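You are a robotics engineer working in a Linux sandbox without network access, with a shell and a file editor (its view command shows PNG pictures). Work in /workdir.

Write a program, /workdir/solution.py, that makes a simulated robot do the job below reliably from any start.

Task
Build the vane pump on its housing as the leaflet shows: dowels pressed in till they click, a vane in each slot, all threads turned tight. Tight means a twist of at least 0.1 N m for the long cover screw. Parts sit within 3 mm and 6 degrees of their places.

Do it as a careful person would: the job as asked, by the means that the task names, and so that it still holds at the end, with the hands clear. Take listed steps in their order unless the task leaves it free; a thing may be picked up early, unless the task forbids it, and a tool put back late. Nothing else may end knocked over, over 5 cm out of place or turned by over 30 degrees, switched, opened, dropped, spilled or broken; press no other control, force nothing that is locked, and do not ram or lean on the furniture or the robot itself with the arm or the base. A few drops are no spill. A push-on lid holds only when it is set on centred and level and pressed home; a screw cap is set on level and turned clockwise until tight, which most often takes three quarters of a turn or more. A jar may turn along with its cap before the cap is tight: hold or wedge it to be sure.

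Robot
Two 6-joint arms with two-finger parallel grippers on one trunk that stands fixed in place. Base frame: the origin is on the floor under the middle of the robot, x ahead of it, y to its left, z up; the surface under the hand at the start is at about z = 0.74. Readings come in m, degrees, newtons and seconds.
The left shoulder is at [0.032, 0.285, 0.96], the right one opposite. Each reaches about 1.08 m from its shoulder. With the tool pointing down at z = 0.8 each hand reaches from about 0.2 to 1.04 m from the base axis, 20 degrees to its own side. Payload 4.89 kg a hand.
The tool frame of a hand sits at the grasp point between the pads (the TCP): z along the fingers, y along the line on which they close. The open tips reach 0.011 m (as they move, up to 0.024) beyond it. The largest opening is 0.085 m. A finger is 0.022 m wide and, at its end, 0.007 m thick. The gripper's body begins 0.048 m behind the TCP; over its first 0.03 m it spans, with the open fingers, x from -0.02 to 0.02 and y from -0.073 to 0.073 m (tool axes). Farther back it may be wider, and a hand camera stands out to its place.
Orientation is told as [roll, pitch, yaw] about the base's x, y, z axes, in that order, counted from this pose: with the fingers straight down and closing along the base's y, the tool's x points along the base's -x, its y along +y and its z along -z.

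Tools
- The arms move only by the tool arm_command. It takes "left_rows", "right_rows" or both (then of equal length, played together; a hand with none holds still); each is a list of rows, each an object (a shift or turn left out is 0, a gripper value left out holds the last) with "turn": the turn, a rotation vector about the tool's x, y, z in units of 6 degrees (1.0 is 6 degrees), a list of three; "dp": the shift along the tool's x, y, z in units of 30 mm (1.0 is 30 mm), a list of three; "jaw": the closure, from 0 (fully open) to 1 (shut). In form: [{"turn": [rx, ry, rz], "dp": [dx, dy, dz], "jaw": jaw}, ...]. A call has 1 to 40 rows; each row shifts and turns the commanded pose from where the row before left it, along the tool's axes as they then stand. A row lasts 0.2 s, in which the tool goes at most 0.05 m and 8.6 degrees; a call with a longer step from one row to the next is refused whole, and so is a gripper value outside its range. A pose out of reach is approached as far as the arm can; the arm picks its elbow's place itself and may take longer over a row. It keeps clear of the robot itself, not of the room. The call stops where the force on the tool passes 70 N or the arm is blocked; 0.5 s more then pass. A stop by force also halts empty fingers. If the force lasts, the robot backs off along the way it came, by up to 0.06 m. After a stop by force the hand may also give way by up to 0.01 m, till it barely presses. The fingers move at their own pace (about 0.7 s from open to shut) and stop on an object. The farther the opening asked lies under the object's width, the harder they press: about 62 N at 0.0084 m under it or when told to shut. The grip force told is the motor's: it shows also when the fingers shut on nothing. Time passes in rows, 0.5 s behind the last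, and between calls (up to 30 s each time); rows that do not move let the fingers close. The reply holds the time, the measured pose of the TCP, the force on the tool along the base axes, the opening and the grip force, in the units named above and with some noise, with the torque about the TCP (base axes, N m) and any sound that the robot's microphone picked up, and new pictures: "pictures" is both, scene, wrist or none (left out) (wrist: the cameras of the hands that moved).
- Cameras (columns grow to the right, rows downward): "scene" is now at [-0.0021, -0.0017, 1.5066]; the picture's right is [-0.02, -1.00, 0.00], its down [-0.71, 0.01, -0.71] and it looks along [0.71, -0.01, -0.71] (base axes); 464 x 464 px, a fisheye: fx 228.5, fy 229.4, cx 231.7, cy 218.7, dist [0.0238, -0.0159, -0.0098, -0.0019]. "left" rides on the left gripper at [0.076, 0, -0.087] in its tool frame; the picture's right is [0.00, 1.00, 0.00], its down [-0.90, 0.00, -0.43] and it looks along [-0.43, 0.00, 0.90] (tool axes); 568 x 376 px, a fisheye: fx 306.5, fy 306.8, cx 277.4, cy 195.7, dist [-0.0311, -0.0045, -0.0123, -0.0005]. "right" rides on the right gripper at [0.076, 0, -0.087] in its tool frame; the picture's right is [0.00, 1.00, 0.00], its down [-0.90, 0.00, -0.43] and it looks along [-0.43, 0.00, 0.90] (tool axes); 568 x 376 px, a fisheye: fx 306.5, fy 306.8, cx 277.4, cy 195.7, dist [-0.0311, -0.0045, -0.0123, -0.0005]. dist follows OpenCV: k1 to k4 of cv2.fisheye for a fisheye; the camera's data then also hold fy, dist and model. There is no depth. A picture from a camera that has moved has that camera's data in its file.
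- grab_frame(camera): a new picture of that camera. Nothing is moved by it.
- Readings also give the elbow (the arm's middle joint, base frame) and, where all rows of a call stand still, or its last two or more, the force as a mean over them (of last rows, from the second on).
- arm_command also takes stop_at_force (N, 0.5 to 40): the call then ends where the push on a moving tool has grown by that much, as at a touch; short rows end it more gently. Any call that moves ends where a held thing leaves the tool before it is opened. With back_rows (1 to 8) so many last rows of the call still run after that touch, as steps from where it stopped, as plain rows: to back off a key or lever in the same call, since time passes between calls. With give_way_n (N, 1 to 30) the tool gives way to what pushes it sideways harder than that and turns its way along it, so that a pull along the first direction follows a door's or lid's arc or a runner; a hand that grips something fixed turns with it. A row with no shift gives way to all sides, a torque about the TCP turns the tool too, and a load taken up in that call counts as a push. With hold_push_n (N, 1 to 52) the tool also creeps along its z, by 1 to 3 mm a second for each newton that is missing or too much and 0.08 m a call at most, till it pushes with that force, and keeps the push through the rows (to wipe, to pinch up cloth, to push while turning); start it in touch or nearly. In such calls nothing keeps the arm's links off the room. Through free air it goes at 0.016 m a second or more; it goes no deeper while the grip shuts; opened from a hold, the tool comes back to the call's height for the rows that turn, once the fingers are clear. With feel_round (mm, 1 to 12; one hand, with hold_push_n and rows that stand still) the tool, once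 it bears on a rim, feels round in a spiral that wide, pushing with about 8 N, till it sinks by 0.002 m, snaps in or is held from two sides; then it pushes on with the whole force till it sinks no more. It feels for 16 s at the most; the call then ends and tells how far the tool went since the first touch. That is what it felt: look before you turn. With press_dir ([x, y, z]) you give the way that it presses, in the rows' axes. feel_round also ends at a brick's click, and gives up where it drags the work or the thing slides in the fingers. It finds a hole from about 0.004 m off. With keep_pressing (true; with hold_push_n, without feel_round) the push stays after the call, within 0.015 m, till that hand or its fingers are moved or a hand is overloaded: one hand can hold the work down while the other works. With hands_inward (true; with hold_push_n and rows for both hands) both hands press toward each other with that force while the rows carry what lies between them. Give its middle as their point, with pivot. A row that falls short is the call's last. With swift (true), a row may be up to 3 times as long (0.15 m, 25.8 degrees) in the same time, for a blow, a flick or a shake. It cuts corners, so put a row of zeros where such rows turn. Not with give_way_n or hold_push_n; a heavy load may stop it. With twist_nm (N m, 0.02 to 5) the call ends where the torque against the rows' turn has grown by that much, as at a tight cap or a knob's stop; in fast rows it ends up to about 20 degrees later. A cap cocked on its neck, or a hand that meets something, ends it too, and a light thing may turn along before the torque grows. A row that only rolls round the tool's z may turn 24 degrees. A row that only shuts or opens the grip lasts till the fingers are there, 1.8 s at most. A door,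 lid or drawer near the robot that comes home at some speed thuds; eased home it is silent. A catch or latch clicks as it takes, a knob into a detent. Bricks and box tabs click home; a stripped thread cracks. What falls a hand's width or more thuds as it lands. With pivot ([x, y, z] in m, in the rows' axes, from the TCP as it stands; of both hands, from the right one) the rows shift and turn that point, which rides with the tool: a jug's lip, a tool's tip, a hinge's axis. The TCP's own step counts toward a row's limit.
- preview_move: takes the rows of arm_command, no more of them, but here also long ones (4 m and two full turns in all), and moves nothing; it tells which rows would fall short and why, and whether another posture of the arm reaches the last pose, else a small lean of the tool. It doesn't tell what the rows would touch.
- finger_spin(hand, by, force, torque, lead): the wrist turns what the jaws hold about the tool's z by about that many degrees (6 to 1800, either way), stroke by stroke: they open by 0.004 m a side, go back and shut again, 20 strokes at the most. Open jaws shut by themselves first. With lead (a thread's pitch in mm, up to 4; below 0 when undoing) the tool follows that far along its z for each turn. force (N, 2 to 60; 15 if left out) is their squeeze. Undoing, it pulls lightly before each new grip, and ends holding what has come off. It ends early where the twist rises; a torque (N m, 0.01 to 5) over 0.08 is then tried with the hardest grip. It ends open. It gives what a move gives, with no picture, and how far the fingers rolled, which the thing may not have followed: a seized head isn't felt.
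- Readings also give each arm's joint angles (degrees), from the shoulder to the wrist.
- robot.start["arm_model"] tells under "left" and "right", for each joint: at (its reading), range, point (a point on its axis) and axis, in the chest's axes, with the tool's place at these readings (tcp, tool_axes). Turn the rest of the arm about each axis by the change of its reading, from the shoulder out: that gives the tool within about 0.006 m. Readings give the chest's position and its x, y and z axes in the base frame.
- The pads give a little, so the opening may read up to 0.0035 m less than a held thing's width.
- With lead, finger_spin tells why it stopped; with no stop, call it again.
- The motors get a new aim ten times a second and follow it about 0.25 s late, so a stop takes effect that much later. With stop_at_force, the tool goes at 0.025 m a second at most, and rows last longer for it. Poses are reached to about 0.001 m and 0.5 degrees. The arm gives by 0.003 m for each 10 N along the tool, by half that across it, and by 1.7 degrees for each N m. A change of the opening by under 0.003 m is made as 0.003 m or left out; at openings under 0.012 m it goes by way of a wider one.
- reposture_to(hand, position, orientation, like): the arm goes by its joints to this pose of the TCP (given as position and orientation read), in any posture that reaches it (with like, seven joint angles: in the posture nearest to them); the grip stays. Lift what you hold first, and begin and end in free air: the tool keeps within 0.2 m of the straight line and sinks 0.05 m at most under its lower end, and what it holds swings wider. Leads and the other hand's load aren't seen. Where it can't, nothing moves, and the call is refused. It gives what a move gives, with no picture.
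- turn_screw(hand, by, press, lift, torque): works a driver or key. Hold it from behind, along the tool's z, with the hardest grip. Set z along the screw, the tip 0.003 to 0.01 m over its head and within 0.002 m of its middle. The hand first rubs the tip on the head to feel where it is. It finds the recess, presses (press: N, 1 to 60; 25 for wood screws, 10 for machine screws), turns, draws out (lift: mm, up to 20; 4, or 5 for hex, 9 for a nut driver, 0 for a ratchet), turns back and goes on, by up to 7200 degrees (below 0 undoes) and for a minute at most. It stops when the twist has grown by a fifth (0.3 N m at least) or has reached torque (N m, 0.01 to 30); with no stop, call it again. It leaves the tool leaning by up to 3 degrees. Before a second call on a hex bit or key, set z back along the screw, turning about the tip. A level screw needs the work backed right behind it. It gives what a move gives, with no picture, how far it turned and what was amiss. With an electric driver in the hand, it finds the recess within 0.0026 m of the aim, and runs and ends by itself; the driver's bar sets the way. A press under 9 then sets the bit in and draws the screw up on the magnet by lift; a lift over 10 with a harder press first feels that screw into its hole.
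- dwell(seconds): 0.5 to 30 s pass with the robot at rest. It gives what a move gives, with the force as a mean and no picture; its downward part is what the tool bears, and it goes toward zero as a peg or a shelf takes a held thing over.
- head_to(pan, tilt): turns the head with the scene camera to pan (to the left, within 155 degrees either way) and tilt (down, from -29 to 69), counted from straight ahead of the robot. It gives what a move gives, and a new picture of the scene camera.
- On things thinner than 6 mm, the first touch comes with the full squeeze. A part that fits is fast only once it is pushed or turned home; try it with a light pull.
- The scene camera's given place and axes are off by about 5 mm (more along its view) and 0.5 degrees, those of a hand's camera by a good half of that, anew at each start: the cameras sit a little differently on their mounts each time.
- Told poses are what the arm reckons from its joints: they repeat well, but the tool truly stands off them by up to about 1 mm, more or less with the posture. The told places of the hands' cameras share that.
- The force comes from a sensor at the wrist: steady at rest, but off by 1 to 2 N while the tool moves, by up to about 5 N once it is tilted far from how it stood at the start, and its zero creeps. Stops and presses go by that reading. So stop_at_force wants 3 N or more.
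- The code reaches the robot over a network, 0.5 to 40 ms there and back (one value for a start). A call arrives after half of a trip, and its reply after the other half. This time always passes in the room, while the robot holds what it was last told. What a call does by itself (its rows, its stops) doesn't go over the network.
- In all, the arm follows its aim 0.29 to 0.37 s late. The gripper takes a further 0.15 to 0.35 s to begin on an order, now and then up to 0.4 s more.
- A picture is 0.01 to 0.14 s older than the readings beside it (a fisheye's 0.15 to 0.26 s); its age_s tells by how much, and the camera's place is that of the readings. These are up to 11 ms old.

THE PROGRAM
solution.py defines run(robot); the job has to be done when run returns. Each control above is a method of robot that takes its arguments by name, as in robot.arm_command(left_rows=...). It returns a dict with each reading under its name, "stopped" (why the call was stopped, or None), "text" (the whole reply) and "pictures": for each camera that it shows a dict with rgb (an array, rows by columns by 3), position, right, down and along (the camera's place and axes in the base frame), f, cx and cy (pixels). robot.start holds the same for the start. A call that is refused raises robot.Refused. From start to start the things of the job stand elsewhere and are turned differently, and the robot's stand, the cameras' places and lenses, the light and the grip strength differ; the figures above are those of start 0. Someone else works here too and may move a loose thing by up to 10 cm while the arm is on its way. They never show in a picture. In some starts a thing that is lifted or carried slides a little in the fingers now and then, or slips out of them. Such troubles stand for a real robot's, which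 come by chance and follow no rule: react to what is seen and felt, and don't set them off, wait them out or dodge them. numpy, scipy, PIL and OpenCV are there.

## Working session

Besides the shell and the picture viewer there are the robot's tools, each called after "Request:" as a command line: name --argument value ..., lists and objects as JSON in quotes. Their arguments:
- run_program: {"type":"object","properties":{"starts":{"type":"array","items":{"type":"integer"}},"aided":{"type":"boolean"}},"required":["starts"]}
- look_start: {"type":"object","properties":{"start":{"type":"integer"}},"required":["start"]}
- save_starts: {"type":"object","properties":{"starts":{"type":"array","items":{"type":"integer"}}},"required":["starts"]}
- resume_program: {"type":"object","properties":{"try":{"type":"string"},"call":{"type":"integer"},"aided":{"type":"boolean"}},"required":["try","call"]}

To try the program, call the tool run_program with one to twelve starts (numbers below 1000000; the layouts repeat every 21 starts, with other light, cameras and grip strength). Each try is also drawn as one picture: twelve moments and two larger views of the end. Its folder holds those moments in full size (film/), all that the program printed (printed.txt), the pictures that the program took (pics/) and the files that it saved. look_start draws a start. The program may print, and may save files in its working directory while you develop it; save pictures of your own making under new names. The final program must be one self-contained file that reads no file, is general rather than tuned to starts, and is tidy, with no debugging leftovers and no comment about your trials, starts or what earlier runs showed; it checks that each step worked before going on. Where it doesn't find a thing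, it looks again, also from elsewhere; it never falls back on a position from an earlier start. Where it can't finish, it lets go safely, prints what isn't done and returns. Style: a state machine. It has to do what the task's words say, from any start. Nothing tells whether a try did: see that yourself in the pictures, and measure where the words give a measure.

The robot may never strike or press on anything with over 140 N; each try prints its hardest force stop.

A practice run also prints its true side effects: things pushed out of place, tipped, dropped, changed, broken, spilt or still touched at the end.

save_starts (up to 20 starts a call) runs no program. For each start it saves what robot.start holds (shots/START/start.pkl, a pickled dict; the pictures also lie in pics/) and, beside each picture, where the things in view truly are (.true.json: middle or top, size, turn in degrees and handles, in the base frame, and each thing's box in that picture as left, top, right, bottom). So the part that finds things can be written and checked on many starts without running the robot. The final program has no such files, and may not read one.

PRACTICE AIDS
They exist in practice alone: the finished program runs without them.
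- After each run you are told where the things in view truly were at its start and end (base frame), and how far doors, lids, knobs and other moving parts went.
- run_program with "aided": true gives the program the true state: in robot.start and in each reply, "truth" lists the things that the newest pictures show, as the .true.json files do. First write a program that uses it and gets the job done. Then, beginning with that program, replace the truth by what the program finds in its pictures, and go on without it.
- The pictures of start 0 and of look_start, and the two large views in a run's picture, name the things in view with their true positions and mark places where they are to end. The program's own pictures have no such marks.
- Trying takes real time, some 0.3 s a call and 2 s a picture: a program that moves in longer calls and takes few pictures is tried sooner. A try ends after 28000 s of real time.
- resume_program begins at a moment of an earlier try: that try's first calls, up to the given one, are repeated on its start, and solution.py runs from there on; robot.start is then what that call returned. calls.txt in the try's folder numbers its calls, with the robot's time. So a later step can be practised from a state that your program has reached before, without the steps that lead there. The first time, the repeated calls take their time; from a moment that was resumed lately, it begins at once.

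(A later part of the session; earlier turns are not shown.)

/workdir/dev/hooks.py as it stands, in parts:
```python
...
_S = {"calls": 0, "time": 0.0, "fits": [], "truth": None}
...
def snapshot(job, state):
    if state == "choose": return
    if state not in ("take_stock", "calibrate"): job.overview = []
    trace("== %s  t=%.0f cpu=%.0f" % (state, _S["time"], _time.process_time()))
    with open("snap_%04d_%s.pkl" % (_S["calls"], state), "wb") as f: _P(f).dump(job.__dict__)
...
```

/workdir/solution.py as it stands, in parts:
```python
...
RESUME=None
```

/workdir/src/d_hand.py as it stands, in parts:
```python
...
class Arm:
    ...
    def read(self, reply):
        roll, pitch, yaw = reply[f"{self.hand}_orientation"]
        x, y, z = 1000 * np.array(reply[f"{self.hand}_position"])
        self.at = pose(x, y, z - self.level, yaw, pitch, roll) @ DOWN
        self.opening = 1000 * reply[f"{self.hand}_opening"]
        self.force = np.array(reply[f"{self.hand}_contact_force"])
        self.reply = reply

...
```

```bash
cd /workdir; cat src/g_*.py
```

```text
# ------------------------------------------------------------------------------------------------ handling parts

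@dataclass
class Hold:
    """How a kind of thing is taken between the pads."""
    width: float
    floor: float  # the fingertips' height over its underside
    ceiling: float  # where the gripped stretch ends
    squeeze: float = 10.0  # how far under its width the jaws are sent
    spare: float = 14.0  # how much wider they come to it
    round: bool = False
    offset: float = 0.0  # of the fingers' middle from its own, across the closing line
    steepest: float = 60.0  # it is built in only from grips that lean less than this

    def grips(self):
        """The tool's poses in the thing's frame that take it, each with how much it leans."""
        yaws = range(0, 360, 20) if self.round else (0, 180)
        pitches = [0] + [sign * pitch for pitch in range(6, 44, 4) for sign in (-1, 1)]
        for yaw, pitch, roll in itertools.product(yaws, pitches, (0,) if self.round else (0, -4, 4)):
            sine, cosine = np.sin(np.radians(abs(pitch))), np.cos(np.radians(pitch))
            from_corner = min(11 * cosine, (self.ceiling - self.floor) * cosine / (2.5 * sine + 1e-9))
            ahead = -np.sign(pitch) * (11 * cosine - from_corner)
            height = self.floor + 11 * sine + self.width / 2 * np.sin(np.radians(abs(roll)))
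            tips = pose(self.offset) @ pose(yaw=yaw) @ pose(ahead, 0, height, 0, pitch, roll) @ DOWN
            yield backed(tips, tip_reach(self.width)), abs(pitch) + 5 * abs(roll)


HOLDS = {
    HOUSING: Hold(58.0, 20.0, 34.0, spare=24.0),
    SEAL: Hold(24.0, 2.5, 8.0, squeeze=3.0, round=True, steepest=12.0),
    DOWEL: Hold(8.0, 15.0, 45.0, round=True),
    PLATE: Hold(57.6, 1.8, 8.0, steepest=20.0),
    RING: Hold(57.6, 4.0, 20.0, steepest=20.0),
    ROTOR: Hold(12.0, 40.2, 50.0, round=True),
    VANE: Hold(5.0, 13.0, 20.0, spare=11.0, offset=3.0),
    COVER: Hold(57.6, 1.8, 10.0, steepest=20.0),
    SCREW: Hold(10.5, 42.0, 49.0, round=True),
    DRIVER: Hold(42.0, 180.0, 220.0, squeeze=20.0, spare=22.0, steepest=1.0),
}
CLOSE_LOOKS = ((35, 0, 100), (60, 0, 150), (20, 0, 130), (0, 0, 100), (-20, 0, 130))  # a target, in the tool's frame


def aimed(orientation, target, spot):
    """The tool's pose of that orientation which has the target at `spot` in its own frame."""
    m = orientation.copy()
    m[:3, 3] = np.asarray(target) - m[:3, :3] @ spot
    return m


def spiral(attempt, radius):
    """Nothing at the first attempt, then shifts to all sides."""
    return radius * min(attempt, 1) * np.array([np.cos(2.4 * attempt), np.sin(2.4 * attempt), 0.0])


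class Workplace:
    """Both arms at the bench: they look at things, take them and put them down."""

    def __init__(self, robot):
        self.robot = robot
        self.arms = [Arm(robot, "left"), Arm(robot, "right")]
        self.bench = Bench()

    def handiest(self, m):
        """The arm that has to stretch least to get over the pose."""
        return min(self.arms, key=lambda arm: arm.stretch_to(m))

    def park(self, arm):
        rest = pose(550.0, 450.0 * arm.side, TABLE + 340) @ DOWN
        if size(step_between(arm.aim, rest)) > 5:
            straight_up = raised(arm.aim, max(rest[2, 3] - arm.aim[2, 3], 0))
            arm.move(*(self.bench.route(arm, rest, arm.opening) or [straight_up, rest]))

    def travel(self, arm, goal, opening=None):
        """Takes the tool to the pose on a clear way, with the other arm out of the way."""
        for other in self.arms:
            if other is not arm:
                self.park(other)
        stops = self.bench.route(arm, goal, max(arm.opening, opening or 0))
        if stops is None:
            raise Setback(f"the {arm.hand} arm has no clear way")
        arm.move(*stops, opening=opening)

    def look(self, arm):
        view = arm.look()
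        if arm.held:
            arm.held.pose = arm.at @ inverse(arm.held.grip)
        return view

    def in_the_way(self, arm, *ignore):
        """The boxes that may hide something from this arm's camera."""
        held = arm.held.boxes() if arm.held and arm.held not in ignore else []
        return [box.grown(1.5) for box in held] + [box.grown(-0.4) for box in self.bench.boxes(ignore)]

    def vantage(self, arm, target, orientation, spots=CLOSE_LOOKS):
        """The poses that the arm can get to and look at the target from."""
        for spot in spots:
            m = aimed(orientation, target, spot)
            if self.bench.route(arm, m, arm.opening):
                yield m

    def locate(self, arm, thing, view, within=0.0):
        """Measures a standing thing anew, searching `within` that far for it first."""
        guess = search_near([view], thing.shape, thing.pose, within) if within else thing.pose
        play = ON_TABLE if arm.calibrated else (30.0, 30.0, 5.0, 0.5, 0.5, 30.0)
        match = fit([view], thing.shape, guess, play, (4, 3, 2, 1.5), self.in_the_way(arm, thing))
        trace(f"   locate {thing.shape.name} {show(match.pose)} moved {np.round(step_between(thing.pose, match.pose)[[0, 1, 5]], 2)} sup {match.support:.2f} seen {match.seen:.2f}")  # dev
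        if match.support < (0.35 if thing.host else 0.5) or match.seen < 0.25:
            raise Setback(f"the {thing.shape.name} is not where it was")
        self.bench.shift(thing, pose(*match.pose[:2, 3], thing.pose[2, 3], yaw_of(match.pose)))

    def plan(self, thing, goals, steepest=90.0):
        """The arm, grip and goal by which the thing gets to one of the goals, or None."""
        hold = HOLDS[thing.shape]
        options = []
        for arm, (grip, lean) in itertools.product(self.arms, hold.grips()):
            posture = arm.posture(thing.pose @ grip)
            if posture.possible and lean < steepest:
                cost = lean + 0.04 * abs(posture.twist) + 0.1 * max(posture.stretch - 740, 0)
                options.append((cost, len(options), arm, grip))
        for _, _, arm, grip in sorted(options):
            take = thing.pose @ grip
            way = [take, raised(take, 25), raised(take, self.lift_of(thing)), backed(take, 70)]
            if self.bench.allows(arm, way, hold.width + hold.spare, [thing]):
                goal = self.best_goal(arm, thing, grip, goals)
                if goal is not None:
                    return arm, grip, goal
        return None

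    def best_goal(self, arm, thing, grip, goals):
        """That one of the goals which the arm gets to with its wrist turned least, or None."""
        for goal in sorted(goals, key=lambda m: abs(arm.posture(m @ grip).twist)):
            way = [raised(goal @ grip, height) for height in (0, 30, 70)]
            if self.bench.allows(arm, way, HOLDS[thing.shape].width + 6, [thing], margin=-1.0):
                return goal
        return None

    @staticmethod
    def depth_of(thing):
        """How deep the thing stands in its rack."""
        return thing.host.shape.height - thing.seat[2, 3] if thing.host else 0.0

    def lift_of(self, thing):
        return max(self.depth_of(thing) + 20.0, 45.0)

    def take(self, arm, thing, grip):
        """Looks at the thing on the way down to it, grips it and lifts it clear."""
        hold = HOLDS[thing.shape]
        gap = thing.shape.height - hold.floor + 8
        self.travel(arm, backed(thing.pose @ grip, 70), hold.width + hold.spare)
        self.locate(arm, thing.host or thing, self.look(arm), within=14.0)
        arm.move(raised(thing.pose @ grip, gap))
        self.locate(arm, thing, self.look(arm))
        target = thing.pose @ grip
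        arm.settle(raised(target, gap), within=0.6)
        if arm.feel(target[:3, 3] - arm.aim[:3, 3], force=6.0, stride=5.0) and arm.at[2, 3] > target[2, 3] + 1.5:
            arm.move(raised(arm.at, gap + 10))
            raise Setback(f"the fingers met something at the {thing.shape.name}")
        off = step_between(target, arm.at) * (1, 0, 1, 0, 1, 0)  # the pads set the rest right
        arm.grip(hold.width - hold.squeeze)
        trace(f"   gripped {thing.shape.name} opening {arm.opening:.1f} {arm.reply[arm.hand + '_gripper_force']} N off {np.round(off, 2)} F {arm.force}")  # dev
        if not hold.width - min(hold.squeeze - 1, 4) < arm.opening < hold.width + 1.5:
            arm.grip(hold.width + hold.spare)
            arm.move(raised(arm.at, gap + 10))
            raise Setback(f"the {thing.shape.name} is not between the fingers")
        thing.grip, arm.held = nudged(grip, off), thing
        arm.move(raised(arm.aim, self.lift_of(thing)), stride=15.0)

    def check_grip(self, arm, view):
        """Measures how the held thing lies between the pads."""
        thing, hold = arm.held, HOLDS[arm.held.shape]
        pivot = thing.grip.copy()
        pivot[:3, 3] = 0, 0, (hold.floor + hold.ceiling) / 2
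        match = fit([view], thing.shape, thing.pose, play=(1.0, 0.3, 0.3, 0.3, 1.0, 0.3), pivot=pivot, reaches=(4, 3, 2, 1.5))
        trace(f"   in hand {thing.shape.name} {np.round(step_between(thing.pose @ pivot, match.pose @ pivot), 2)} {match.support:.2f} {match.seen:.2f}")  # dev
        return match

    @staticmethod
    def over(arm, goal):
        """How far the held thing still is over the goal."""
        step = step_between(goal, arm.at @ inverse(arm.held.grip))
        trace(f"   over {np.round(step, 2)} F {arm.force} open {arm.opening:.1f}")  # dev
        return step[2]

    def lower(self, arm, goal, entry, rest, force):
        """Feels the held thing in till it is `rest` over the goal, trying round about where it catches. `entry` is
        how high over the goal it first meets what it goes into."""
        for attempt in range(7):
            arm.settle(raised(shifted(goal, spiral(attempt, 0.8)), entry + 3) @ arm.held.grip)
            arm.feel((0, 0, rest - entry - 4.5), force=min(force, 6.0), stride=1.5)
            left = self.over(arm, goal)
            if left > rest + 1.0:
                arm.press(force)
                left = self.over(arm, goal)
            if left < rest + 1.6:
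                return
            arm.move(raised(arm.aim, entry + 3 - left), stride=5.0)
        arm.move(raised(arm.aim, 25), stride=10.0)
        raise Setback(f"the {arm.held.shape.name} does not go in")

    def release(self, arm, m, widen):
        """Lets go of the held thing, which then stands at that pose, and draws the fingers off it."""
        thing, hold = arm.held, HOLDS[arm.held.shape]
        thing.grip, arm.held = None, None
        self.bench.shift(thing, m)
        arm.grip(hold.width + widen)
        arm.move(raised(arm.aim, max(thing.shape.height - hold.floor + 15, 45)), stride=15.0)

    def set_down(self, arm, goal):
        """Stands the held thing on the bench."""
        thing = arm.held
        self.travel(arm, raised(goal, 25) @ thing.grip)
        arm.feel((0, 0, -30), force=5.0, stride=2.0)
        thing.host = None
        self.release(arm, goal, HOLDS[thing.shape].spare)

    def handy_spots(self, thing):
        """Free places on the bench in easy reach, the best first."""
        candidates = [pose(x, y, TABLE, yaw) for x, y, yaw
                      in itertools.product(range(660, 880, 20), range(-420, 421, 20), (0, 45, -45))]
        spots = sorted(self.bench.spots(thing, candidates), key=lambda spot: apart(spot[1], thing.pose) / 10 - min(spot[0], 40))
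        handy = (m for _, m in spots if self.handiest(m).stretch_to(m) < LONGEST_STRETCH - 30)
        return [alike for m in itertools.islice(handy, 8) for alike in (m, m @ pose(yaw=180))]

    def put_back(self, arm):
        """Puts the held thing back into its rack, or stands it on the bench."""
        thing = arm.held
        goals = turned_alike(thing.shape, thing.host.pose @ thing.seat) if thing.host else self.handy_spots(thing)
        goal = self.best_goal(arm, thing, thing.grip, goals)
        if goal is None:
            raise Setback(f"there is no place to put the {thing.shape.name}")
        if thing.host is None:
            return self.set_down(arm, goal)
        thing.seat = inverse(thing.host.pose) @ goal
        self.travel(arm, raised(goal, self.lift_of(thing)) @ thing.grip)
        view = self.look(arm)
        self.check_grip(arm, view)
        self.locate(arm, thing.host, view)
        goal = thing.host.pose @ thing.seat
        self.lower(arm, goal, self.depth_of(thing), 0.0, 6.0)
        self.release(arm, goal, HOLDS[thing.shape].spare)

    def draw_near(self, thing):
        """Brings a thing that is hard to grip where it lies to a better place."""
        plan = self.plan(thing, self.handy_spots(thing))
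        if plan is None:
            return self.drag(thing)
        arm, grip, goal = plan
        self.take(arm, thing, grip)
        self.set_down(arm, goal)

    def drag(self, thing):
        """Sets a corner of the shut fingertips into the middle of a thing that no grip reaches, and pulls it in."""
        arm = self.handiest(thing.pose)
        ways = [shifted(thing.pose, (x, y, 0)) for x in range(-120, 1, 10) for y in range(-100, 101, 10)]
        free = {tuple(np.round(m[:2, 3] - thing.pose[:2, 3], -1)) for _, m in self.bench.spots(thing, ways)}
        pulls = [np.array([x, y, 0.0]) for x, y in free
                 if all(tuple(np.round(np.array([x, y]) * share, -1)) in free for share in np.linspace(0.2, 1, 9))]
        pulls.sort(key=lambda pull: arm.stretch_to(shifted(thing.pose, pull)) + 0.3 * size(pull))
        corners = np.array([(x, y, tip_reach(0)) for x in (-11, 11) for y in (-7, 7)])
        heading = arm.posture(thing.pose @ DOWN).heading
        for pull, pitch, turn in itertools.product(pulls[:12], range(20, 52, 4), (45, -45, 0, 90, -90)):
            orientation = pose(yaw=heading, pitch=-pitch) @ DOWN @ pose(yaw=turn)
            corner = corners[carry(orientation, corners)[:, 2].argmin()]
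            hook = aimed(orientation, carry(thing.pose, (0, 0, thing.shape.height)), corner)
            way = [raised(hook, 50), raised(hook, -6)] + [shifted(raised(hook, -6), share * pull) for share in (0.5, 1)]
            if size(pull) > 15 and self.bench.allows(arm, way, 0.0, [thing]):
                break
        else:
            raise Setback(f"the {thing.shape.name} is out of reach")
        trace(f"   drag {arm.hand} by {pull} pitch {pitch} turn {turn}")  # dev
        hook = inverse(thing.pose) @ hook
        self.travel(arm, raised(thing.pose @ hook, 50), 0.0)
        self.locate(arm, thing, self.look(arm), within=14.0)
        arm.move(raised(thing.pose @ hook, 8))
        arm.feel((0, 0, -14), force=8.0, stride=1.5)
        arm.move(shifted(arm.aim, pull), stride=4.0)
        self.bench.shift(thing, shifted(thing.pose, pull))
        arm.move(raised(arm.aim, 56), stride=15.0)
        self.locate(arm, thing, self.look(arm), within=25.0)

    def touch(self, arm, point, above):
        """Sets the shut fingertips down over the point; tells how far over it they meet something."""
        heading = arm.posture(pose(*point) @ DOWN).heading
        yaws = [yaw_of(arm.aim @ DOWN)] + [heading + turn for turn in (0, 45, -45, 90, -90)]
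        hovers = [aimed(pose(yaw=yaw) @ DOWN, point, (0, 0, tip_reach(0) + above)) for yaw in yaws]
        hover = next((m for m in hovers if self.bench.allows(arm, [m, raised(m, 2 - above)], 0.0, margin=-0.5)), hovers[1])
        self.travel(arm, raised(hover, 10), 0.0)
        arm.settle(hover, within=0.6)
        arm.feel((0, 0, -above - 4), force=4.0, stride=1.2)
        return self.tips_over(arm, point)

    @staticmethod
    def tips_over(arm, point):
        trace(f"   tips over {np.round(carry(arm.at, (0, 0, tip_reach(0))) - point, 2)} {arm.force}")  # dev
        return arm.at[2, 3] - tip_reach(0) - point[2]

    def calibrate_on(self, arm, thing):
        """Finds how the hand's camera sits, from views all round a wide part, and the hand's height by touching it."""
        height = thing.shape.face[0, 2]
        heading = arm.posture(thing.pose @ DOWN).heading
        views = []
        for turn, spot in ((0, (0, 0, 190)), (0, (-20, 0, 100)), (0, (45, 0, 130)), (-45, (0, -50, 170)),
                           (-90, (30, 25, 90)), (45, (0, 50, 170)), (90, (30, -25, 90)), (150, (20, 0, 110))):
            for m in self.vantage(arm, carry(thing.pose, (0, 0, height)), pose(yaw=heading + turn) @ DOWN, [spot]):
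                self.travel(arm, m, FULL_OPENING)
                views.append(arm.look())
                if len(views) == 1:
                    self.locate(arm, thing, views[0], within=25.0)
        boxes = self.in_the_way(arm, thing)
        match = find_mount(views, thing.shape, thing.pose, boxes) if len(views) > 3 else None
        trace(f"   {arm.hand} on {thing.shape.name} first {np.round(arm.mount, 2)} support {match and match.support} views {len(views)}")  # dev
        if not match or match.support < 0.6:
            arm.mount[:] = 0
            raise Setback(f"the {arm.hand} camera's views of the {thing.shape.name} disagree")
        self.bench.shift(thing, pose(*match.pose[:2, 3], TABLE, yaw_of(match.pose)))
        arm.calibrated = True
        error = self.touch(arm, carry(thing.pose, (-34, 0, height)), 8.0)
        arm.move(raised(arm.aim, 30))
        if abs(error) > 3:
            arm.calibrated = False
            raise Setback(f"the {thing.shape.name} is not under the fingers")
        arm.correct_level(error)
        for view in views:
            view.told = raised(view.told, -error)
        match = fit(views, thing.shape, thing.pose, (5, 5, 0.1, 0.2, 0.2, 5), (3, 2, 1.5), boxes, calibrate=True)
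        trace(f"   {arm.hand} mount {np.round(arm.mount, 2)} level {error:.2f} {show(match.pose)} support {match.support:.2f}")  # dev
        trace("      " + " ".join(str(np.round(step_between(match.pose, _fit([view], thing.shape, match.pose, boxes=boxes).pose)[:2], 2)) for view in views))  # dev
```

```bash
cd /workdir; cat src/h_*.py; cat dev/hooks.py; cat tools/st.sh tools/lib.py tools/dbg.py
```

```text
# ----------------------------------------------------------------------------------------------------- the job

STEPS = ((SEAL, 1, "set_seal"), (DOWEL, 2, "set_dowel"), (PLATE, 1, "set_plate"), (RING, 1, "set_ring"),
         (ROTOR, 1, "set_rotor"), (VANE, 6, "set_vane"), (COVER, 1, "set_cover"), (SCREW, 2, "set_screw"))
PRESSED = {SEAL: "press_seal", DOWEL: "press_dowel"}
LAYERS = (PLATE, RING, COVER)
SURVEY = ((756, 400, 0), (756, 240, 0), (756, 80, 0), (870, 80, -14), (870, 240, -14), (870, 400, -14))  # x, y, pitch
SURVEY_SHIFTS = ((0, 0), (-50, 70), (-70, -60))
PATIENCE = 6  # setbacks in a row


class Job(Workplace):
    """The state machine. Each state does one step, checks it and names the next."""

    def __init__(self, robot):
        super().__init__(robot)
        self.surveys = 0
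        self.overview = []
        self.setbacks = 0
        self.furthest = 0

    def run(self, state="survey"):
        while state:
            snapshot(self, state)  # dev
            try:
                state = getattr(self, state)()
            except (Setback, self.robot.Refused) as setback:
                print(f"{state}: {setback}")
                trace(f"!! {state}: {setback}")  # dev
                self.setbacks += 1
                state = "give_up" if self.setbacks > PATIENCE else "recover"
        snapshot(self, "done")  # dev

    def choose(self):
        """Names the first step of the leaflet that is not done."""
        done = sum(1 + thing.fast for thing in self.built())
        if done > self.furthest:
            self.furthest, self.setbacks = done, 0
        if self.built(SCREW) and all(screw.fast for screw in self.bench.all(SCREW)):
            return "finish"
        if self.strain(self.housing.pose) > LONGEST_STRETCH - 8:
            return "move_housing"
        for shape, count, state in STEPS:
            if shape in PRESSED and not all(thing.fast for thing in self.built(shape)):
                return PRESSED[shape]
            if len(self.built(shape)) < count:
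                return state
        return "tighten"

    def recover(self):
        for arm in self.arms:
            if arm.held:
                self.put_back(arm)
        return "survey"

    def finish(self):
        for arm in self.arms:
            if arm.held:
                self.put_back(arm)
            self.park(arm)
        print("The pump is built.")

    def give_up(self):
        for arm in self.arms:
            for step in (self.put_back, self.lay_down, self.park):
                with contextlib.suppress(Setback, self.robot.Refused):
                    if arm.held or step == self.park:
                        step(arm)
        missing = [f"{count - len(self.built(shape))} x {shape.name} not built in"
                   for shape, count, _ in STEPS if len(self.built(shape)) < count]
        loose = [f"{thing.shape.name} not fast" for thing in self.built() if thing.shape in (SEAL, DOWEL, SCREW) and not thing.fast]
        print("Not done:", "; ".join(missing + loose) or "tidying up")

    def lay_down(self, arm):
        """Lets go of the held thing on whatever is under it."""
        arm.feel((0, 0, TABLE - arm.aim[2, 3]), force=5.0)
        self.release(arm, arm.at @ inverse(arm.held.grip), 10.0)

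    # ------------------------------------------------------------------------------------------ the pump so far

    @property
    def housing(self):
        return self.bench.one(HOUSING)

    def built(self, *shapes):
        return [thing for thing in self.bench.things
                if thing.host and thing.host is self.housing and (not shapes or thing.shape in shapes)]

    def spare(self, shape):
        return next(thing for thing in self.bench.all(shape) if thing.host is not self.housing)

    def pump_shape(self):
        """What the pump looks like from above."""
        top = max(self.built(*LAYERS), key=lambda layer: layer.seat[2, 3], default=None)
        if top is None:
            return HOUSING
        return Shape("pump", edges_at(top.seat, top.shape.face), HOUSING.solids, cores=HOUSING.cores,
                     more=FLANGE + [edges_at(top.seat, edges) for edges in top.shape.more])

    def strain(self, m):
        """How far an arm has to stretch at most to work on a pump that stands there."""
        needs = [(arm, 200.0) for arm in self.arms] + [(self.handiest(self.bench.one(STAND).pose), 330.0)]
        return max(arm.posture(aimed(DOWN, m[:3, 3], (45, 0, height))).stretch for arm, height in needs)

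    def sight_pump(self, arm, orientation):
        """Measures where the pump stands, from close by."""
        shape, spots = self.pump_shape(), CLOSE_LOOKS
        if arm.held and arm.held.shape is DRIVER:
            spots = ((45, 0, 260), (60, 0, 290))
        elif arm.held and arm.held.shape in LAYERS:
            spots = CLOSE_LOOKS[1:]
        for m in itertools.islice(self.vantage(arm, carry(self.housing.pose, (0, 0, shape.face[0, 2])), orientation, spots), 2):
            self.travel(arm, m)
            view = self.look(arm)
            match = fit([view], shape, self.housing.pose, reaches=(6, 4, 2, 1.5), boxes=self.in_the_way(arm, self.housing))
            trace(f"   pump {np.round(step_between(self.housing.pose, match.pose)[[0, 1, 5]], 2)} sup {match.support:.2f} seen {match.seen:.2f}")  # dev
            if match.support > 0.55 and match.seen > 0.3:
                self.bench.shift(self.housing, pose(*match.pose[:2, 3], TABLE, yaw_of(match.pose)))
                return view
        raise Setback("the pump is not where it was")

    # -------------------------------------------------------------------------------------------- getting ready

    def survey(self):
        """Looks over the whole bench with both hands, from other places each time."""
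        dx, dy = SURVEY_SHIFTS[self.surveys % len(SURVEY_SHIFTS)]
        self.surveys += 1
        self.overview = []
        for arm in self.arms:
            self.park(arm)
        for arm in self.arms:
            self.overview.append([])
            for x, y, pitch in SURVEY:
                arm.move(pose(x + dx, (y + dy) * arm.side, TABLE + 305 - 1.4 * pitch, pitch=pitch) @ DOWN, opening=FULL_OPENING)
                self.overview[-1].append(arm.look())
            self.park(arm)
        return "take_stock"

    def take_stock(self):
        views, pump = sum(self.overview, []), self.pump_shape()
        wanted = [pump] + [shape for shape in LOOSE[1:] + RACKS if not self.built(shape)]
        found = recognise(self.overview, wanted) | find_stand(views)
        for shape, m in found.items():
            thing = self.bench.one(HOUSING if shape is pump else shape)
            trace(f"   {shape.name} {show(m)}")  # dev
            if thing is None:
                thing = Thing(shape, with_socket_ahead(views, m) if shape is DOWEL_RACK else m)
                kind, seats = STOCK.get(shape, (None, []))
                self.bench.things += [thing] + [Thing(kind, thing.pose @ seat, thing, seat) for seat in seats]
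            elif shape not in STOCK:
                self.bench.shift(thing, min(turned_alike(shape, m), key=lambda m: abs(step_between(thing.pose, m)[5])))
        missing = [shape.name for shape in wanted + [STAND] if shape not in found and not (shape in STOCK and self.bench.one(shape))]
        if missing:
            raise Setback(f"not found: {', '.join(missing)}")
        self.bench.chart(self.overview)
        return "choose" if all(arm.calibrated for arm in self.arms) else "calibrate"

    def calibrate(self):
        stand = self.bench.one(STAND)
        for arm in self.arms:
            if not arm.calibrated:
                parts = [thing for thing in self.bench.things if thing.shape in LAYERS + (HOUSING,)]
                parts.sort(key=lambda thing: max(arm.stretch_to(thing.pose), 700) - 25 * (thing.shape is HOUSING)
                           - 0.5 * min(apart(thing.pose, stand.pose), 260))
                self.calibrate_on(arm, parts[self.setbacks // 2 % len(parts)])
        for thing in self.bench.things:
            if thing.host is None:
                self.bench.shift(thing, search_near(sum(self.overview, []), thing.shape, thing.pose, 12.0))
                trace(f"   {thing.shape.name} {show(thing.pose)}")  # dev
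        self.bench.chart(self.overview)
        return "choose"

    def move_housing(self):
        """Stands the housing where both arms can work on it."""
        candidates = [pose(x, y, TABLE, yaw) for x, y, yaw
                      in itertools.product(range(660, 830, 10), range(-200, 201, 10), (0, 30, -30, 60, -60, 90))]
        spots = [(self.strain(m), room, m) for room, m in self.bench.spots(self.housing, candidates)]
        spots = sorted((spot for spot in spots if spot[0] < LONGEST_STRETCH - 14), key=lambda spot: spot[0] - 2 * min(spot[1], 45))
        trace(f"   spots {[(round(s[0]), round(s[1]), show(s[2])) for s in spots[:2]]}")  # dev
        if not spots:
            middle = pose(720.0)
            self.draw_near(min((thing for thing in self.bench.things if thing.shape in LOOSE[1:] and thing.host is None),
                               key=lambda thing: apart(thing.pose, middle)))
            return "choose"
        for _, _, spot in spots[:6]:
            plan = self.plan(self.housing, turned_alike(HOUSING, spot))
            if plan:
                arm, grip, goal = plan
                self.take(arm, self.housing, grip)
                self.set_down(arm, goal)
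                view = self.look(arm)
                self.locate(arm, self.housing, view, within=10.0)
                return "choose"
        self.drag(self.housing)
        return "choose"

    # ---------------------------------------------------------------------------------------- the leaflet's steps

    def fetch(self, thing, places, lift):
        """Gets the thing into a hand that can bring it `lift` over one of the places; tells the arm and that place."""
        for _ in range(5):
            goals = [raised(self.housing.pose @ place, lift) for place in places]
            arm = next((arm for arm in self.arms if arm.held is thing), None)
            if arm:
                goal = self.best_goal(arm, thing, thing.grip, goals)
                if goal is not None:
                    return arm, inverse(self.housing.pose) @ raised(goal, -lift)
                break
            plan = self.plan(thing, goals, HOLDS[thing.shape].steepest)
            if plan:
                trace(f"   plan {plan[0].hand} take {show(thing.pose @ plan[1] @ DOWN)} put {show(plan[2] @ plan[1] @ DOWN)}")  # dev
                self.take(plan[0], thing, plan[1])
            elif thing.host is None:
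                self.draw_near(thing)
        raise Setback(f"no arm can bring the {thing.shape.name} to its place")

    def bring(self, thing, places, entry, lift=0.0):
        """Holds the thing over that one of the places which suits the arm. `entry` is how high over its place it
        first meets the pump, `lift` how high over it the fingers let go."""
        arm, place = self.fetch(thing, places, lift)
        view = self.sight_pump(arm, self.housing.pose @ place @ thing.grip)
        self.check_grip(arm, view)
        if thing.shape is VANE:
            self.sight_rotor(arm, view)
            place = min(self.free_slots(), key=lambda slot: apart(slot, place))
        height = max(entry + 10, self.pump_shape().face[0, 2] + 8 - place[2, 3])
        self.travel(arm, raised(self.housing.pose @ place, height) @ thing.grip)
        self.check_grip(arm, self.look(arm))
        return arm, place

    def leave(self, arm, place):
        arm.held.host, arm.held.seat = self.housing, place
        self.release(arm, self.housing.pose @ place, 8.0)

    def build_in(self, thing, places, entry, rest=0.0, force=10.0):
        arm, place = self.bring(thing, places, entry, rest)
        self.lower(arm, self.housing.pose @ place, entry, rest, force)
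        self.leave(arm, place)
        return arm

    def set_seal(self):
        seal = self.spare(SEAL)
        arm, place = self.bring(seal, turned_alike(SEAL, pose(0, 0, 26)), 8.0, lift=6.0)
        arm.settle(raised(self.housing.pose @ place, 11) @ seal.grip)
        arm.feel((0, 0, -5.5), force=3.5, stride=0.7)
        self.over(arm, self.housing.pose @ place)  # dev
        self.leave(arm, place)
        return "choose"

    def press_seal(self):
        """Presses the seal in till the fingertips stand as low on it as on the housing's face."""
        seal = self.bench.one(SEAL)
        arm = min(self.arms, key=lambda arm: apart(arm.at, seal.pose))
        view = self.sight_pump(arm, arm.upright_at(seal.pose))
        standing = search_near([view], SEAL, raised(seal.pose, 7.5), 6.0)
        match = fit([view], SEAL, standing, reaches=(3, 2, 1.5))
        trace(f"   seal {np.round(step_between(seal.pose, match.pose), 2)} {match.support:.2f}")  # dev
        arm.correct_level(self.touch(arm, carry(self.housing.pose, (-34, 0, 34)), 8.0))
        arm.move(raised(arm.aim, 25))
        top = carry(seal.pose, (0, 0, 8))
        left = self.touch(arm, top, 12.0)
        for _ in range(3):
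            if left > 0.8:
                arm.press(25, feel_round=2)
                arm.press(40)
                left = self.tips_over(arm, top)
        arm.move(raised(arm.aim, 40))
        if left > 0.8:
            raise Setback("the lip seal does not go home")
        seal.fast = True
        return "choose"

    def set_dowel(self):
        dowel = self.spare(DOWEL)
        x, y = DOWEL_HOLES[len(self.built(DOWEL))]
        arm, place = self.bring(dowel, turned_alike(DOWEL, pose(x, y, 24)), 10.0, lift=4.0)
        clicks = arm.clicks
        self.lower(arm, self.housing.pose @ place, 10.0, 6.4, 14.0)
        if arm.clicks == clicks:
            arm.press(24)
        self.over(arm, self.housing.pose @ place)  # dev
        dowel.fast = arm.clicks > clicks
        self.leave(arm, place)
        return "choose"

    def press_dowel(self):
        dowel = next(dowel for dowel in self.built(DOWEL) if not dowel.fast)
        arm = min(self.arms, key=lambda arm: apart(arm.at, dowel.pose))
        if apart(arm.at, dowel.pose) > 20:
            self.sight_pump(arm, arm.upright_at(dowel.pose))
        top, clicks = carry(dowel.pose, (0, 0, 46)), arm.clicks
        self.touch(arm, top, 12.0)
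        arm.push_to_click()
        dowel.fast = arm.clicks > clicks or abs(self.touch(arm, top, 6.0)) < 1.0
        arm.move(raised(arm.aim, 30))
        if not dowel.fast:
            raise Setback("the dowel has not clicked")
        return "choose"

    def set_layer(self, shape, height, entry):
        arm = self.build_in(self.spare(shape), turned_alike(shape, pose(0, 0, height)), entry)
        self.sight_pump(arm, arm.aim)
        return "choose"

    def set_plate(self):
        return self.set_layer(PLATE, 34.0, 36.0)

    def set_ring(self):
        return self.set_layer(RING, 42.0, 28.0)

    def set_rotor(self):
        arm = self.build_in(self.spare(ROTOR), turned_alike(ROTOR, pose(0, 0, 23)), 20.0)
        self.sight_rotor(arm, self.sight_pump(arm, arm.aim))
        return "choose"

    def sight_rotor(self, arm, view):
        """Measures how the rotor stands in the pump."""
        rotor = self.bench.one(ROTOR)
        boxes = self.in_the_way(arm, self.housing, *self.built())
        match = fit([view], ROTOR, rotor.pose, (1, 1, 0.3, 0.05, 0.05, 10), (4, 3, 2, 1.5), boxes)
        trace(f"   rotor {np.round(step_between(rotor.pose, match.pose), 2)} {match.support:.2f}")  # dev
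        if match.support < 0.5:
            raise Setback("the rotor does not sit in its place")
        rotor.pose = pose(*match.pose[:2, 3], rotor.pose[2, 3], yaw_of(match.pose))
        rotor.seat = inverse(self.housing.pose) @ rotor.pose

    def free_slots(self):
        slots = [m @ pose(15.0, 0, 19) for m in turned_alike(ROTOR, self.bench.one(ROTOR).seat)]
        return [slot for slot in slots if all(apart(slot, vane.seat) > 7 for vane in self.built(VANE))]

    def set_vane(self):
        vane = self.spare(VANE)
        if not self.plan(vane, [raised(self.housing.pose @ slot, 10) for slot in self.free_slots()], 1.0):
            vane.pose, vane.seat = vane.pose @ pose(yaw=180), vane.seat @ pose(yaw=180)
        self.build_in(vane, self.free_slots(), 20.0, rest=10.0, force=5.0)
        return "choose"

    def set_cover(self):
        return self.set_layer(COVER, 62.0, 12.0)

    def set_screw(self):
        x, y = SCREW_HOLES[len(self.built(SCREW))]
        self.build_in(self.spare(SCREW), turned_alike(SCREW, pose(x, y, 27)), 45.0, rest=7.0, force=6.0)
        return "choose"

    def tighten(self):
        """Runs a screw down with the electric driver till its clutch clicks."""
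        screw = next(screw for screw in self.built(SCREW) if not screw.fast)
        places = [screw.seat @ pose(0, 0, 49, yaw) for yaw in range(0, 360, 15)]
        arm, place = self.bring(self.bench.one(DRIVER), places, 12.0, lift=12.0)
        head = self.housing.pose @ place
        for attempt in range(5):
            arm.settle(raised(shifted(head, spiral(attempt, 2.5)), 12.5) @ arm.held.grip, within=0.8)
            clicks = arm.clicks
            arm.take_note(self.robot.turn_screw(hand=arm.hand, by=3600, press=10, lift=4, torque=0.2))
            arm.take_aim()
            screw.fast = self.over(arm, head) < 0.0 and arm.clicks > clicks
            arm.move(backed(arm.aim, 30), stride=15.0)
            if screw.fast:
                return "choose"
        raise Setback("the screw does not get tight")


def run(robot):
    Job(robot).run()


# ---- development hooks
import pickle as _pickle, base64 as _b64, zlib as _zlib, traceback as _tb, time as _time
_S = {"calls": 0, "time": 0.0, "fits": [], "truth": None}
def show(m): return '(%.1f %.1f %.1f y%.1f l%.1f)' % (*m[:3, 3], yaw_of(m), lean_of(m))
_LOG = open("log.txt", "w", buffering=1)
def trace(text): _LOG.write("%4d #%-3d %s\n" % (_S["calls"], len(_S["fits"]) - 1, text))
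class _Robot:
    def __init__(s, r): s._r = r; s.start = r.start; s.Refused = r.Refused
    def __getattr__(s, n):
        f = getattr(s._r, n)
        def g(**k):
            _S["calls"] += 1
            r = f(**k)
            _S["time"] = r.get("time", _S["time"])
            if r.get("truth"): _S["truth"] = r["truth"]
            extra = [l for l in r["text"].split("\n") if n != "grab_frame" and not l.startswith(("time", "left_", "right_", "chest", "head", "stopped", "Stopped")) and l.strip() and "joints allow" not in l and "stops so far" not in l]
            st = r.get("stopped")
            if st and "changed by as much as was asked" in st: st = None
            extra = [l for l in extra if l != r.get("stopped")]
            if st or extra: trace("      [%s] %s %s" % (n, str(st)[:250], " | ".join(extra)[:400]))
            return r
        return g
_view_init = View.__init__
def _vi(self, *a): _view_init(self, *a); self.call = _S["calls"]
View.__init__ = _vi
_fit = fit
def _shape_data(sh): return dict(name=sh.name, face=sh.face, more=sh.more, period=sh.period, rods=[vars(r) for r in sh.rods], solids=[(b.frame, b.half) for b in sh.solids], cores=[(b.frame, b.half) for b in sh.cores])
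def fit(views, shape, guess, *a, **k):
    k.update(zip(("play", "reaches", "boxes"), a))
    vs = [dict(call=v.call, told=v.told.copy(), mount=v.mount.copy(), screens=[(b.frame, b.half) for b in v.screens]) for v in views]
    r = _fit(views, shape, guess, **k)
    if "boxes" in k: k = dict(k, boxes=[(b.frame, b.half) for b in k["boxes"]])
    _S["fits"].append(dict(call=_S["calls"], views=vs, shape=_shape_data(shape), guess=guess.copy(), k=k, pose=r.pose.copy(), support=r.support, seen=r.seen))
    return r
_SHAPES = {v.name: v for v in list(globals().values()) if isinstance(v, Shape)}
class _P(_pickle.Pickler):
    def persistent_id(s, o):
        if isinstance(o, Shape) and _SHAPES.get(o.name) is o: return "S" + o.name
        if isinstance(o, _Robot): return "R"
        if isinstance(o, type) and o.__name__ in globals() and globals()[o.__name__] is o and o.__module__ == __name__: return "C" + o.__name__
        if isinstance(o, dict) and "text" in o and "stopped" in o: return "D"
_NAMES = {"housing": "vane pump housing", "lip seal": "lip seal", "port plate": "bronze port plate", "cam ring": "cam ring", "rotor": "slotted rotor", "cover": "vane pump cover", "vane": "carbon vane", "dowel": "stepped dowel", "screw": "long cover screw", "driver": "electric cross screwdriver"}
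_look = Workplace.look
def _lk(self, arm):
    v = _look(self, arm)
    T = _S["truth"]
    if T:
        for th in self.bench.things:
            if th.shape.name not in _NAMES or (th.host is not None and th.host.grip is not None): continue
            c = carry(th.pose, (0, 0, 153 if th.shape is DRIVER else th.shape.height / 2))
            ts = [t for t in T if t["name"] == _NAMES[th.shape.name]]
            if not ts: continue
            t = min(ts, key=lambda t: size(1000 * np.array(t["centre"]) - c)); d = 1000 * np.array(t["centre"]) - c
            many = th.shape in (VANE, DOWEL, SCREW)
            if th is arm.held:
                if size(d) > 2.6 or t["tilt"] > 1: trace(f"   ?? HELD {th.shape.name} off(tool) {np.round(arm.at[:3, :3].T @ d, 1)} tilt {t['tilt']} dyaw {wrapped(t['yaw'] - yaw_of(th.pose), th.shape.period or 1):.0f}")
            elif (size(d) > 8 and not many) or t["tilt"] > 3:
                key = (id(th), tuple(t["centre"]))
                if key not in _S: _S[key] = 1; trace(f"   ?? MOVED {th.shape.name} by {np.round(d)} at {t['centre']} yaw {t['yaw']} tilt {t['tilt']}")
    return v
Workplace.look = _lk
def snapshot(job, state):
    if state == "choose": return
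    if state not in ("take_stock", "calibrate"): job.overview = []
    trace("== %s  t=%.0f cpu=%.0f" % (state, _S["time"], _time.process_time()))
    with open("snap_%04d_%s.pkl" % (_S["calls"], state), "wb") as f: _P(f).dump(job.__dict__)
def run(robot):
    robot = _Robot(robot)
    job = Job.__new__(Job)
    try:
        if RESUME:
            import io
            class U(_pickle.Unpickler):
                def persistent_load(s, p): return {"S": lambda: _SHAPES[p[1:]], "R": lambda: robot, "C": lambda: globals()[p[1:]], "D": lambda: robot.start}[p[0]]()
            try: job.__init__(robot)
            except KeyError: pass
            job.__dict__.update(U(io.BytesIO(_zlib.decompress(_b64.b64decode(RESUME[2])))).load())
            _S["calls"] = RESUME[0]
            job.run(RESUME[1])
        else:
            job.__init__(robot); job.run()
    except Exception as e: trace(_tb.format_exc()); print("EXC", repr(e))
    finally: _pickle.dump(_S["fits"], open("fits.pkl", "wb"))
#!/bin/bash
# st.sh RUN : short status of every start of a run
for d in /workdir/runs/$1_start*; do echo "--- $(basename $d): $(grep '==' $d/log.txt | tail -1 | cut -c1-50) | $(tail -1 $d/printed.txt | cut -c1-150)"; grep -E '!!|\?\?|Error|\[arm_command\] [^N]' $d/log.txt | cut -c1-${W:-170} | head -${N:-8}; done
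import glob,pickle,time,sys
trace=lambda *a,**k: None
_src=''.join(open(f).read() for f in sorted(glob.glob('/workdir/src/[a-y]_*.py')))
exec(compile(_src,'lib','exec'),globals())
CAM_IN_TOOL=np.eye(4); CAM_IN_TOOL[:3,:3]=np.array([[0,1,0],[-.9043,0,-.427],[-.427,0,.9043]]).T; CAM_IN_TOOL[:3,3]=76,0,-87
def loadview(f,mount=None,opening=85.2):
    r=pickle.load(open(f,'rb')); p=list(r['pictures'].values())[0]
    v=View(p,told_place(p),np.zeros(6) if mount is None else mount,[])
    v.tool=v.told@inverse(CAM_IN_TOOL); v.screens=[b.at(v.tool) for b in fingers(opening,2.0)]
    v.truth=r.get('truth'); return v
def overlay(v,items,S=2,crop=None,flip=True):
    im=cv2.resize(v.rgb.clip(0,255).astype(np.uint8)[:,:,::-1],None,fx=S,fy=S,interpolation=cv2.INTER_CUBIC)
    allq=[]
    for shape,m in items:
        P=carry(m,shape.seen_from(carry(inverse(m),v.frame[:3,3]))[:,:3]); ok=v.sees(P,[c.at(m) for c in shape.cores]); q=v.pixels(P); allq.append(q)
        for p,o in zip(q,ok):
            if np.abs(p).max()<2000: cv2.circle(im,tuple(np.round(((p+.5)*S-.5)*16).astype(int)),13,(0,0,255) if o else (255,0,255),-1,cv2.LINE_AA,4)
    if crop:
        c=np.vstack(allq).mean(0)*S; w,h=crop
        x0=int(np.clip(c[0]-w/2,0,im.shape[1]-w)); y0=int(np.clip(c[1]-h/2,0,im.shape[0]-h)); im=im[y0:y0+h,x0:x0+w]
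    return im[::-1,::-1].copy() if flip else im
def tile(ims,cols,out):
    ims=list(ims)
    while len(ims)%cols: ims.append(ims[0]*0)
    cv2.imwrite(out,np.vstack([np.hstack(ims[i:i+cols]) for i in range(0,len(ims),cols)]))
def show(m): return '(%.1f %.1f %.1f y%.1f l%.1f)'%(*m[:3,3],yaw_of(m),lean_of(m))

def loadjob(f):
    G=globals(); SH={v.name:v for v in G.values() if isinstance(v,Shape)}
    class U(pickle.Unpickler):
        def persistent_load(s,p): return {"S":lambda:SH.get(p[1:],STAND),"R":lambda:None,"C":lambda:G[p[1:]],"D":lambda:None}[p[0]]()
    j=Job.__new__(Job); j.__dict__.update(U(open(f,'rb')).load()); return j
"""dbg.py run i j k ... [S=4] [W=280] : overlays fits"""
from lib import *
import json,os
_J={}
def getpic(run,told):
    if run not in _J: _J[run]=[(f,json.load(open(f))) for f in sorted(glob.glob('/workdir/runs/%s/pics/*t.json'%run)) if 'true' not in f]
    f,p=min(_J[run],key=lambda e: size(np.array(e[1]['position'][:2])*1000-told[:2,3])+0.05*abs(e[1]['position'][2]*1000-told[2,3])+100*size(np.array(e[1]['right'])-told[:3,0]))
    p=dict(p); p['rgb']=cv2.imread(f[:-5]+'.png')[:,:,::-1].copy(); p['dist']=np.array(p['dist']); return p
def offset(run):
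    import re
    m=re.search(r'RESUME=\((\d+)',open('/workdir/runs/%s/solution.py'%run).read()); return int(m[1]) if m else 0
def load(run,i,F=None):
    f=(F or pickle.load(open('/workdir/runs/%s/fits.pkl'%run,'rb')))[i]; vs=[]
    for d in f['views']:
        v=View(getpic(run,d['told']),d['told'],d['mount'],[Box(*b) for b in d['screens']]); vs.append(v)
    s=f['shape']; sh=Shape(s['name'],s['face'],[Box(*b) for b in s['solids']],s['period'],s['more'],[Rod(**r) for r in s['rods']],[Box(*b) for b in s['cores']])
    k=dict(f['k'])
    if 'boxes' in k: k['boxes']=[Box(*b) for b in k['boxes']]
    return f,vs,sh,k
def pair(v,sh,m,boxes,S,W,label='',dots=True):
    im=cv2.resize((255*(v.rgb.clip(0,255)/255)**0.75).astype(np.uint8)[:,:,::-1],None,fx=S,fy=S,interpolation=cv2.INTER_CUBIC)
    P=carry(m,sh.seen_from(carry(inverse(m),v.frame[:3,3]))[:,:3]); ok=v.sees(P,[c.at(m) for c in sh.cores]+list(boxes)); q=v.pixels(P)
    if dots:
      for p,o in zip(q,ok):
        if o: cv2.circle(im,tuple(np.round(((p+.5)*S-.5)*16).astype(int)),12,(0,0,255) if sh.name!='lip seal' else (0,255,0),-1,cv2.LINE_AA,4)
    c=q.mean(0)*S; x0=int(np.clip(c[0]-W/2,0,im.shape[1]-W)); y0=int(np.clip(c[1]-W/2,0,im.shape[0]-W))
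    im=im[y0:y0+W,x0:x0+W][::-1,::-1].copy(); cv2.putText(im,label,(3,12),0,.45,(0,255,255)); return im
if __name__=='__main__':
    o=dict(S='0',W='280',C='4',D='1'); o.update(a.split('=') for a in sys.argv[2:] if '=' in a); ims=[]
    for a in sys.argv[2:]:
        if '=' in a: continue
        run=sys.argv[1]
        if ':' in a: run,a=a.split(':')
        run=os.path.basename(glob.glob('/workdir/runs/%s*'%run)[0])
        f,vs,sh,k=load(run,int(a)); v=vs[-1]; W=int(o['W'])
        q=v.pixels(carry(f['pose'],sh.seen_from(np.array([99,0,99.]))[:,:3])); S=float(o['S']) or float(np.clip(W/1.25/np.ptp(q,axis=0).max(),W/376,6))
        ims.append(pair(v,sh,f['pose'],k.get('boxes',()),S,W,'%s %s %.2f'%(a,sh.name,f['support']),o['D']=='1'))
    tile(ims,min(int(o['C']),len(ims)),'/workdir/view/a.png')
```

```bash
cd /workdir; du -sh runs/031_start5/*  2>/dev/null | sort -h | tail -5; head -150 runs/031_start5/log.txt > /tmp/l5.txt; ls runs/031_start5 | grep -c snap; python - <<'E'
import re
p='src/h_job.py'; s=open(p).read()
s=s.replace('''PATIENCE = 6  # setbacks in a row
''','''PATIENCE = 6  # setbacks in a row
MOST_STATES = 160  # the whole job takes about 50
''')
s=s.replace('''        while state:
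            snapshot(self, state)  # dev
''','''        for count in itertools.count():
            if state is None:
                break
            if count >= MOST_STATES:
                state = "give_up"
            snapshot(self, state)  # dev
''')
open(p,'w').write(s)
p='dev/hooks.py'; s=open(p).read()
s=s.replace('''            _S["calls"] += 1
''','''            _S["calls"] += 1
            if _S["calls"] - _S.get("first", 0) > _S.get("most", 1100): raise RuntimeError("dev guard: too many calls")
''')
s=s.replace('''            _S["calls"] = RESUME[0]
''','''            _S["calls"] = _S["first"] = RESUME[0]
''')
open(p,'w').write(s)
E
cd runs/031_start5; ls | grep snap | sort | tail -n +12 | xargs rm -f; ls pics | sort -n | tail -n +200 | sed 's|^|pics/|' | xargs rm -f; cp /tmp/l5.txt log.txt; du -sh .; ls; cd ..; for i in 0 2 4 6 8; do grep -c '==' 031_start$i/log.txt; done
```

```text
2.2M	runs/031_start5/snap_0000_survey.pkl
2.4M	runs/031_start5/film
32M	runs/031_start5/snap_0028_calibrate.pkl
32M	runs/031_start5/snap_0028_take_stock.pkl
1.2G	runs/031_start5/pics
15
115M	.
calls.txt
film
film.png
log.txt
pics
printed.txt
snap_0000_survey.pkl
snap_0028_calibrate.pkl
snap_0028_take_stock.pkl
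snap_0071_move_housing.pkl
snap_0083_move_housing.pkl
snap_0096_move_housing.pkl
snap_0107_move_housing.pkl
snap_0118_move_housing.pkl
snap_0130_move_housing.pkl
snap_0142_move_housing.pkl
snap_0153_move_housing.pkl
solution.py
33
33
25
33
30
```

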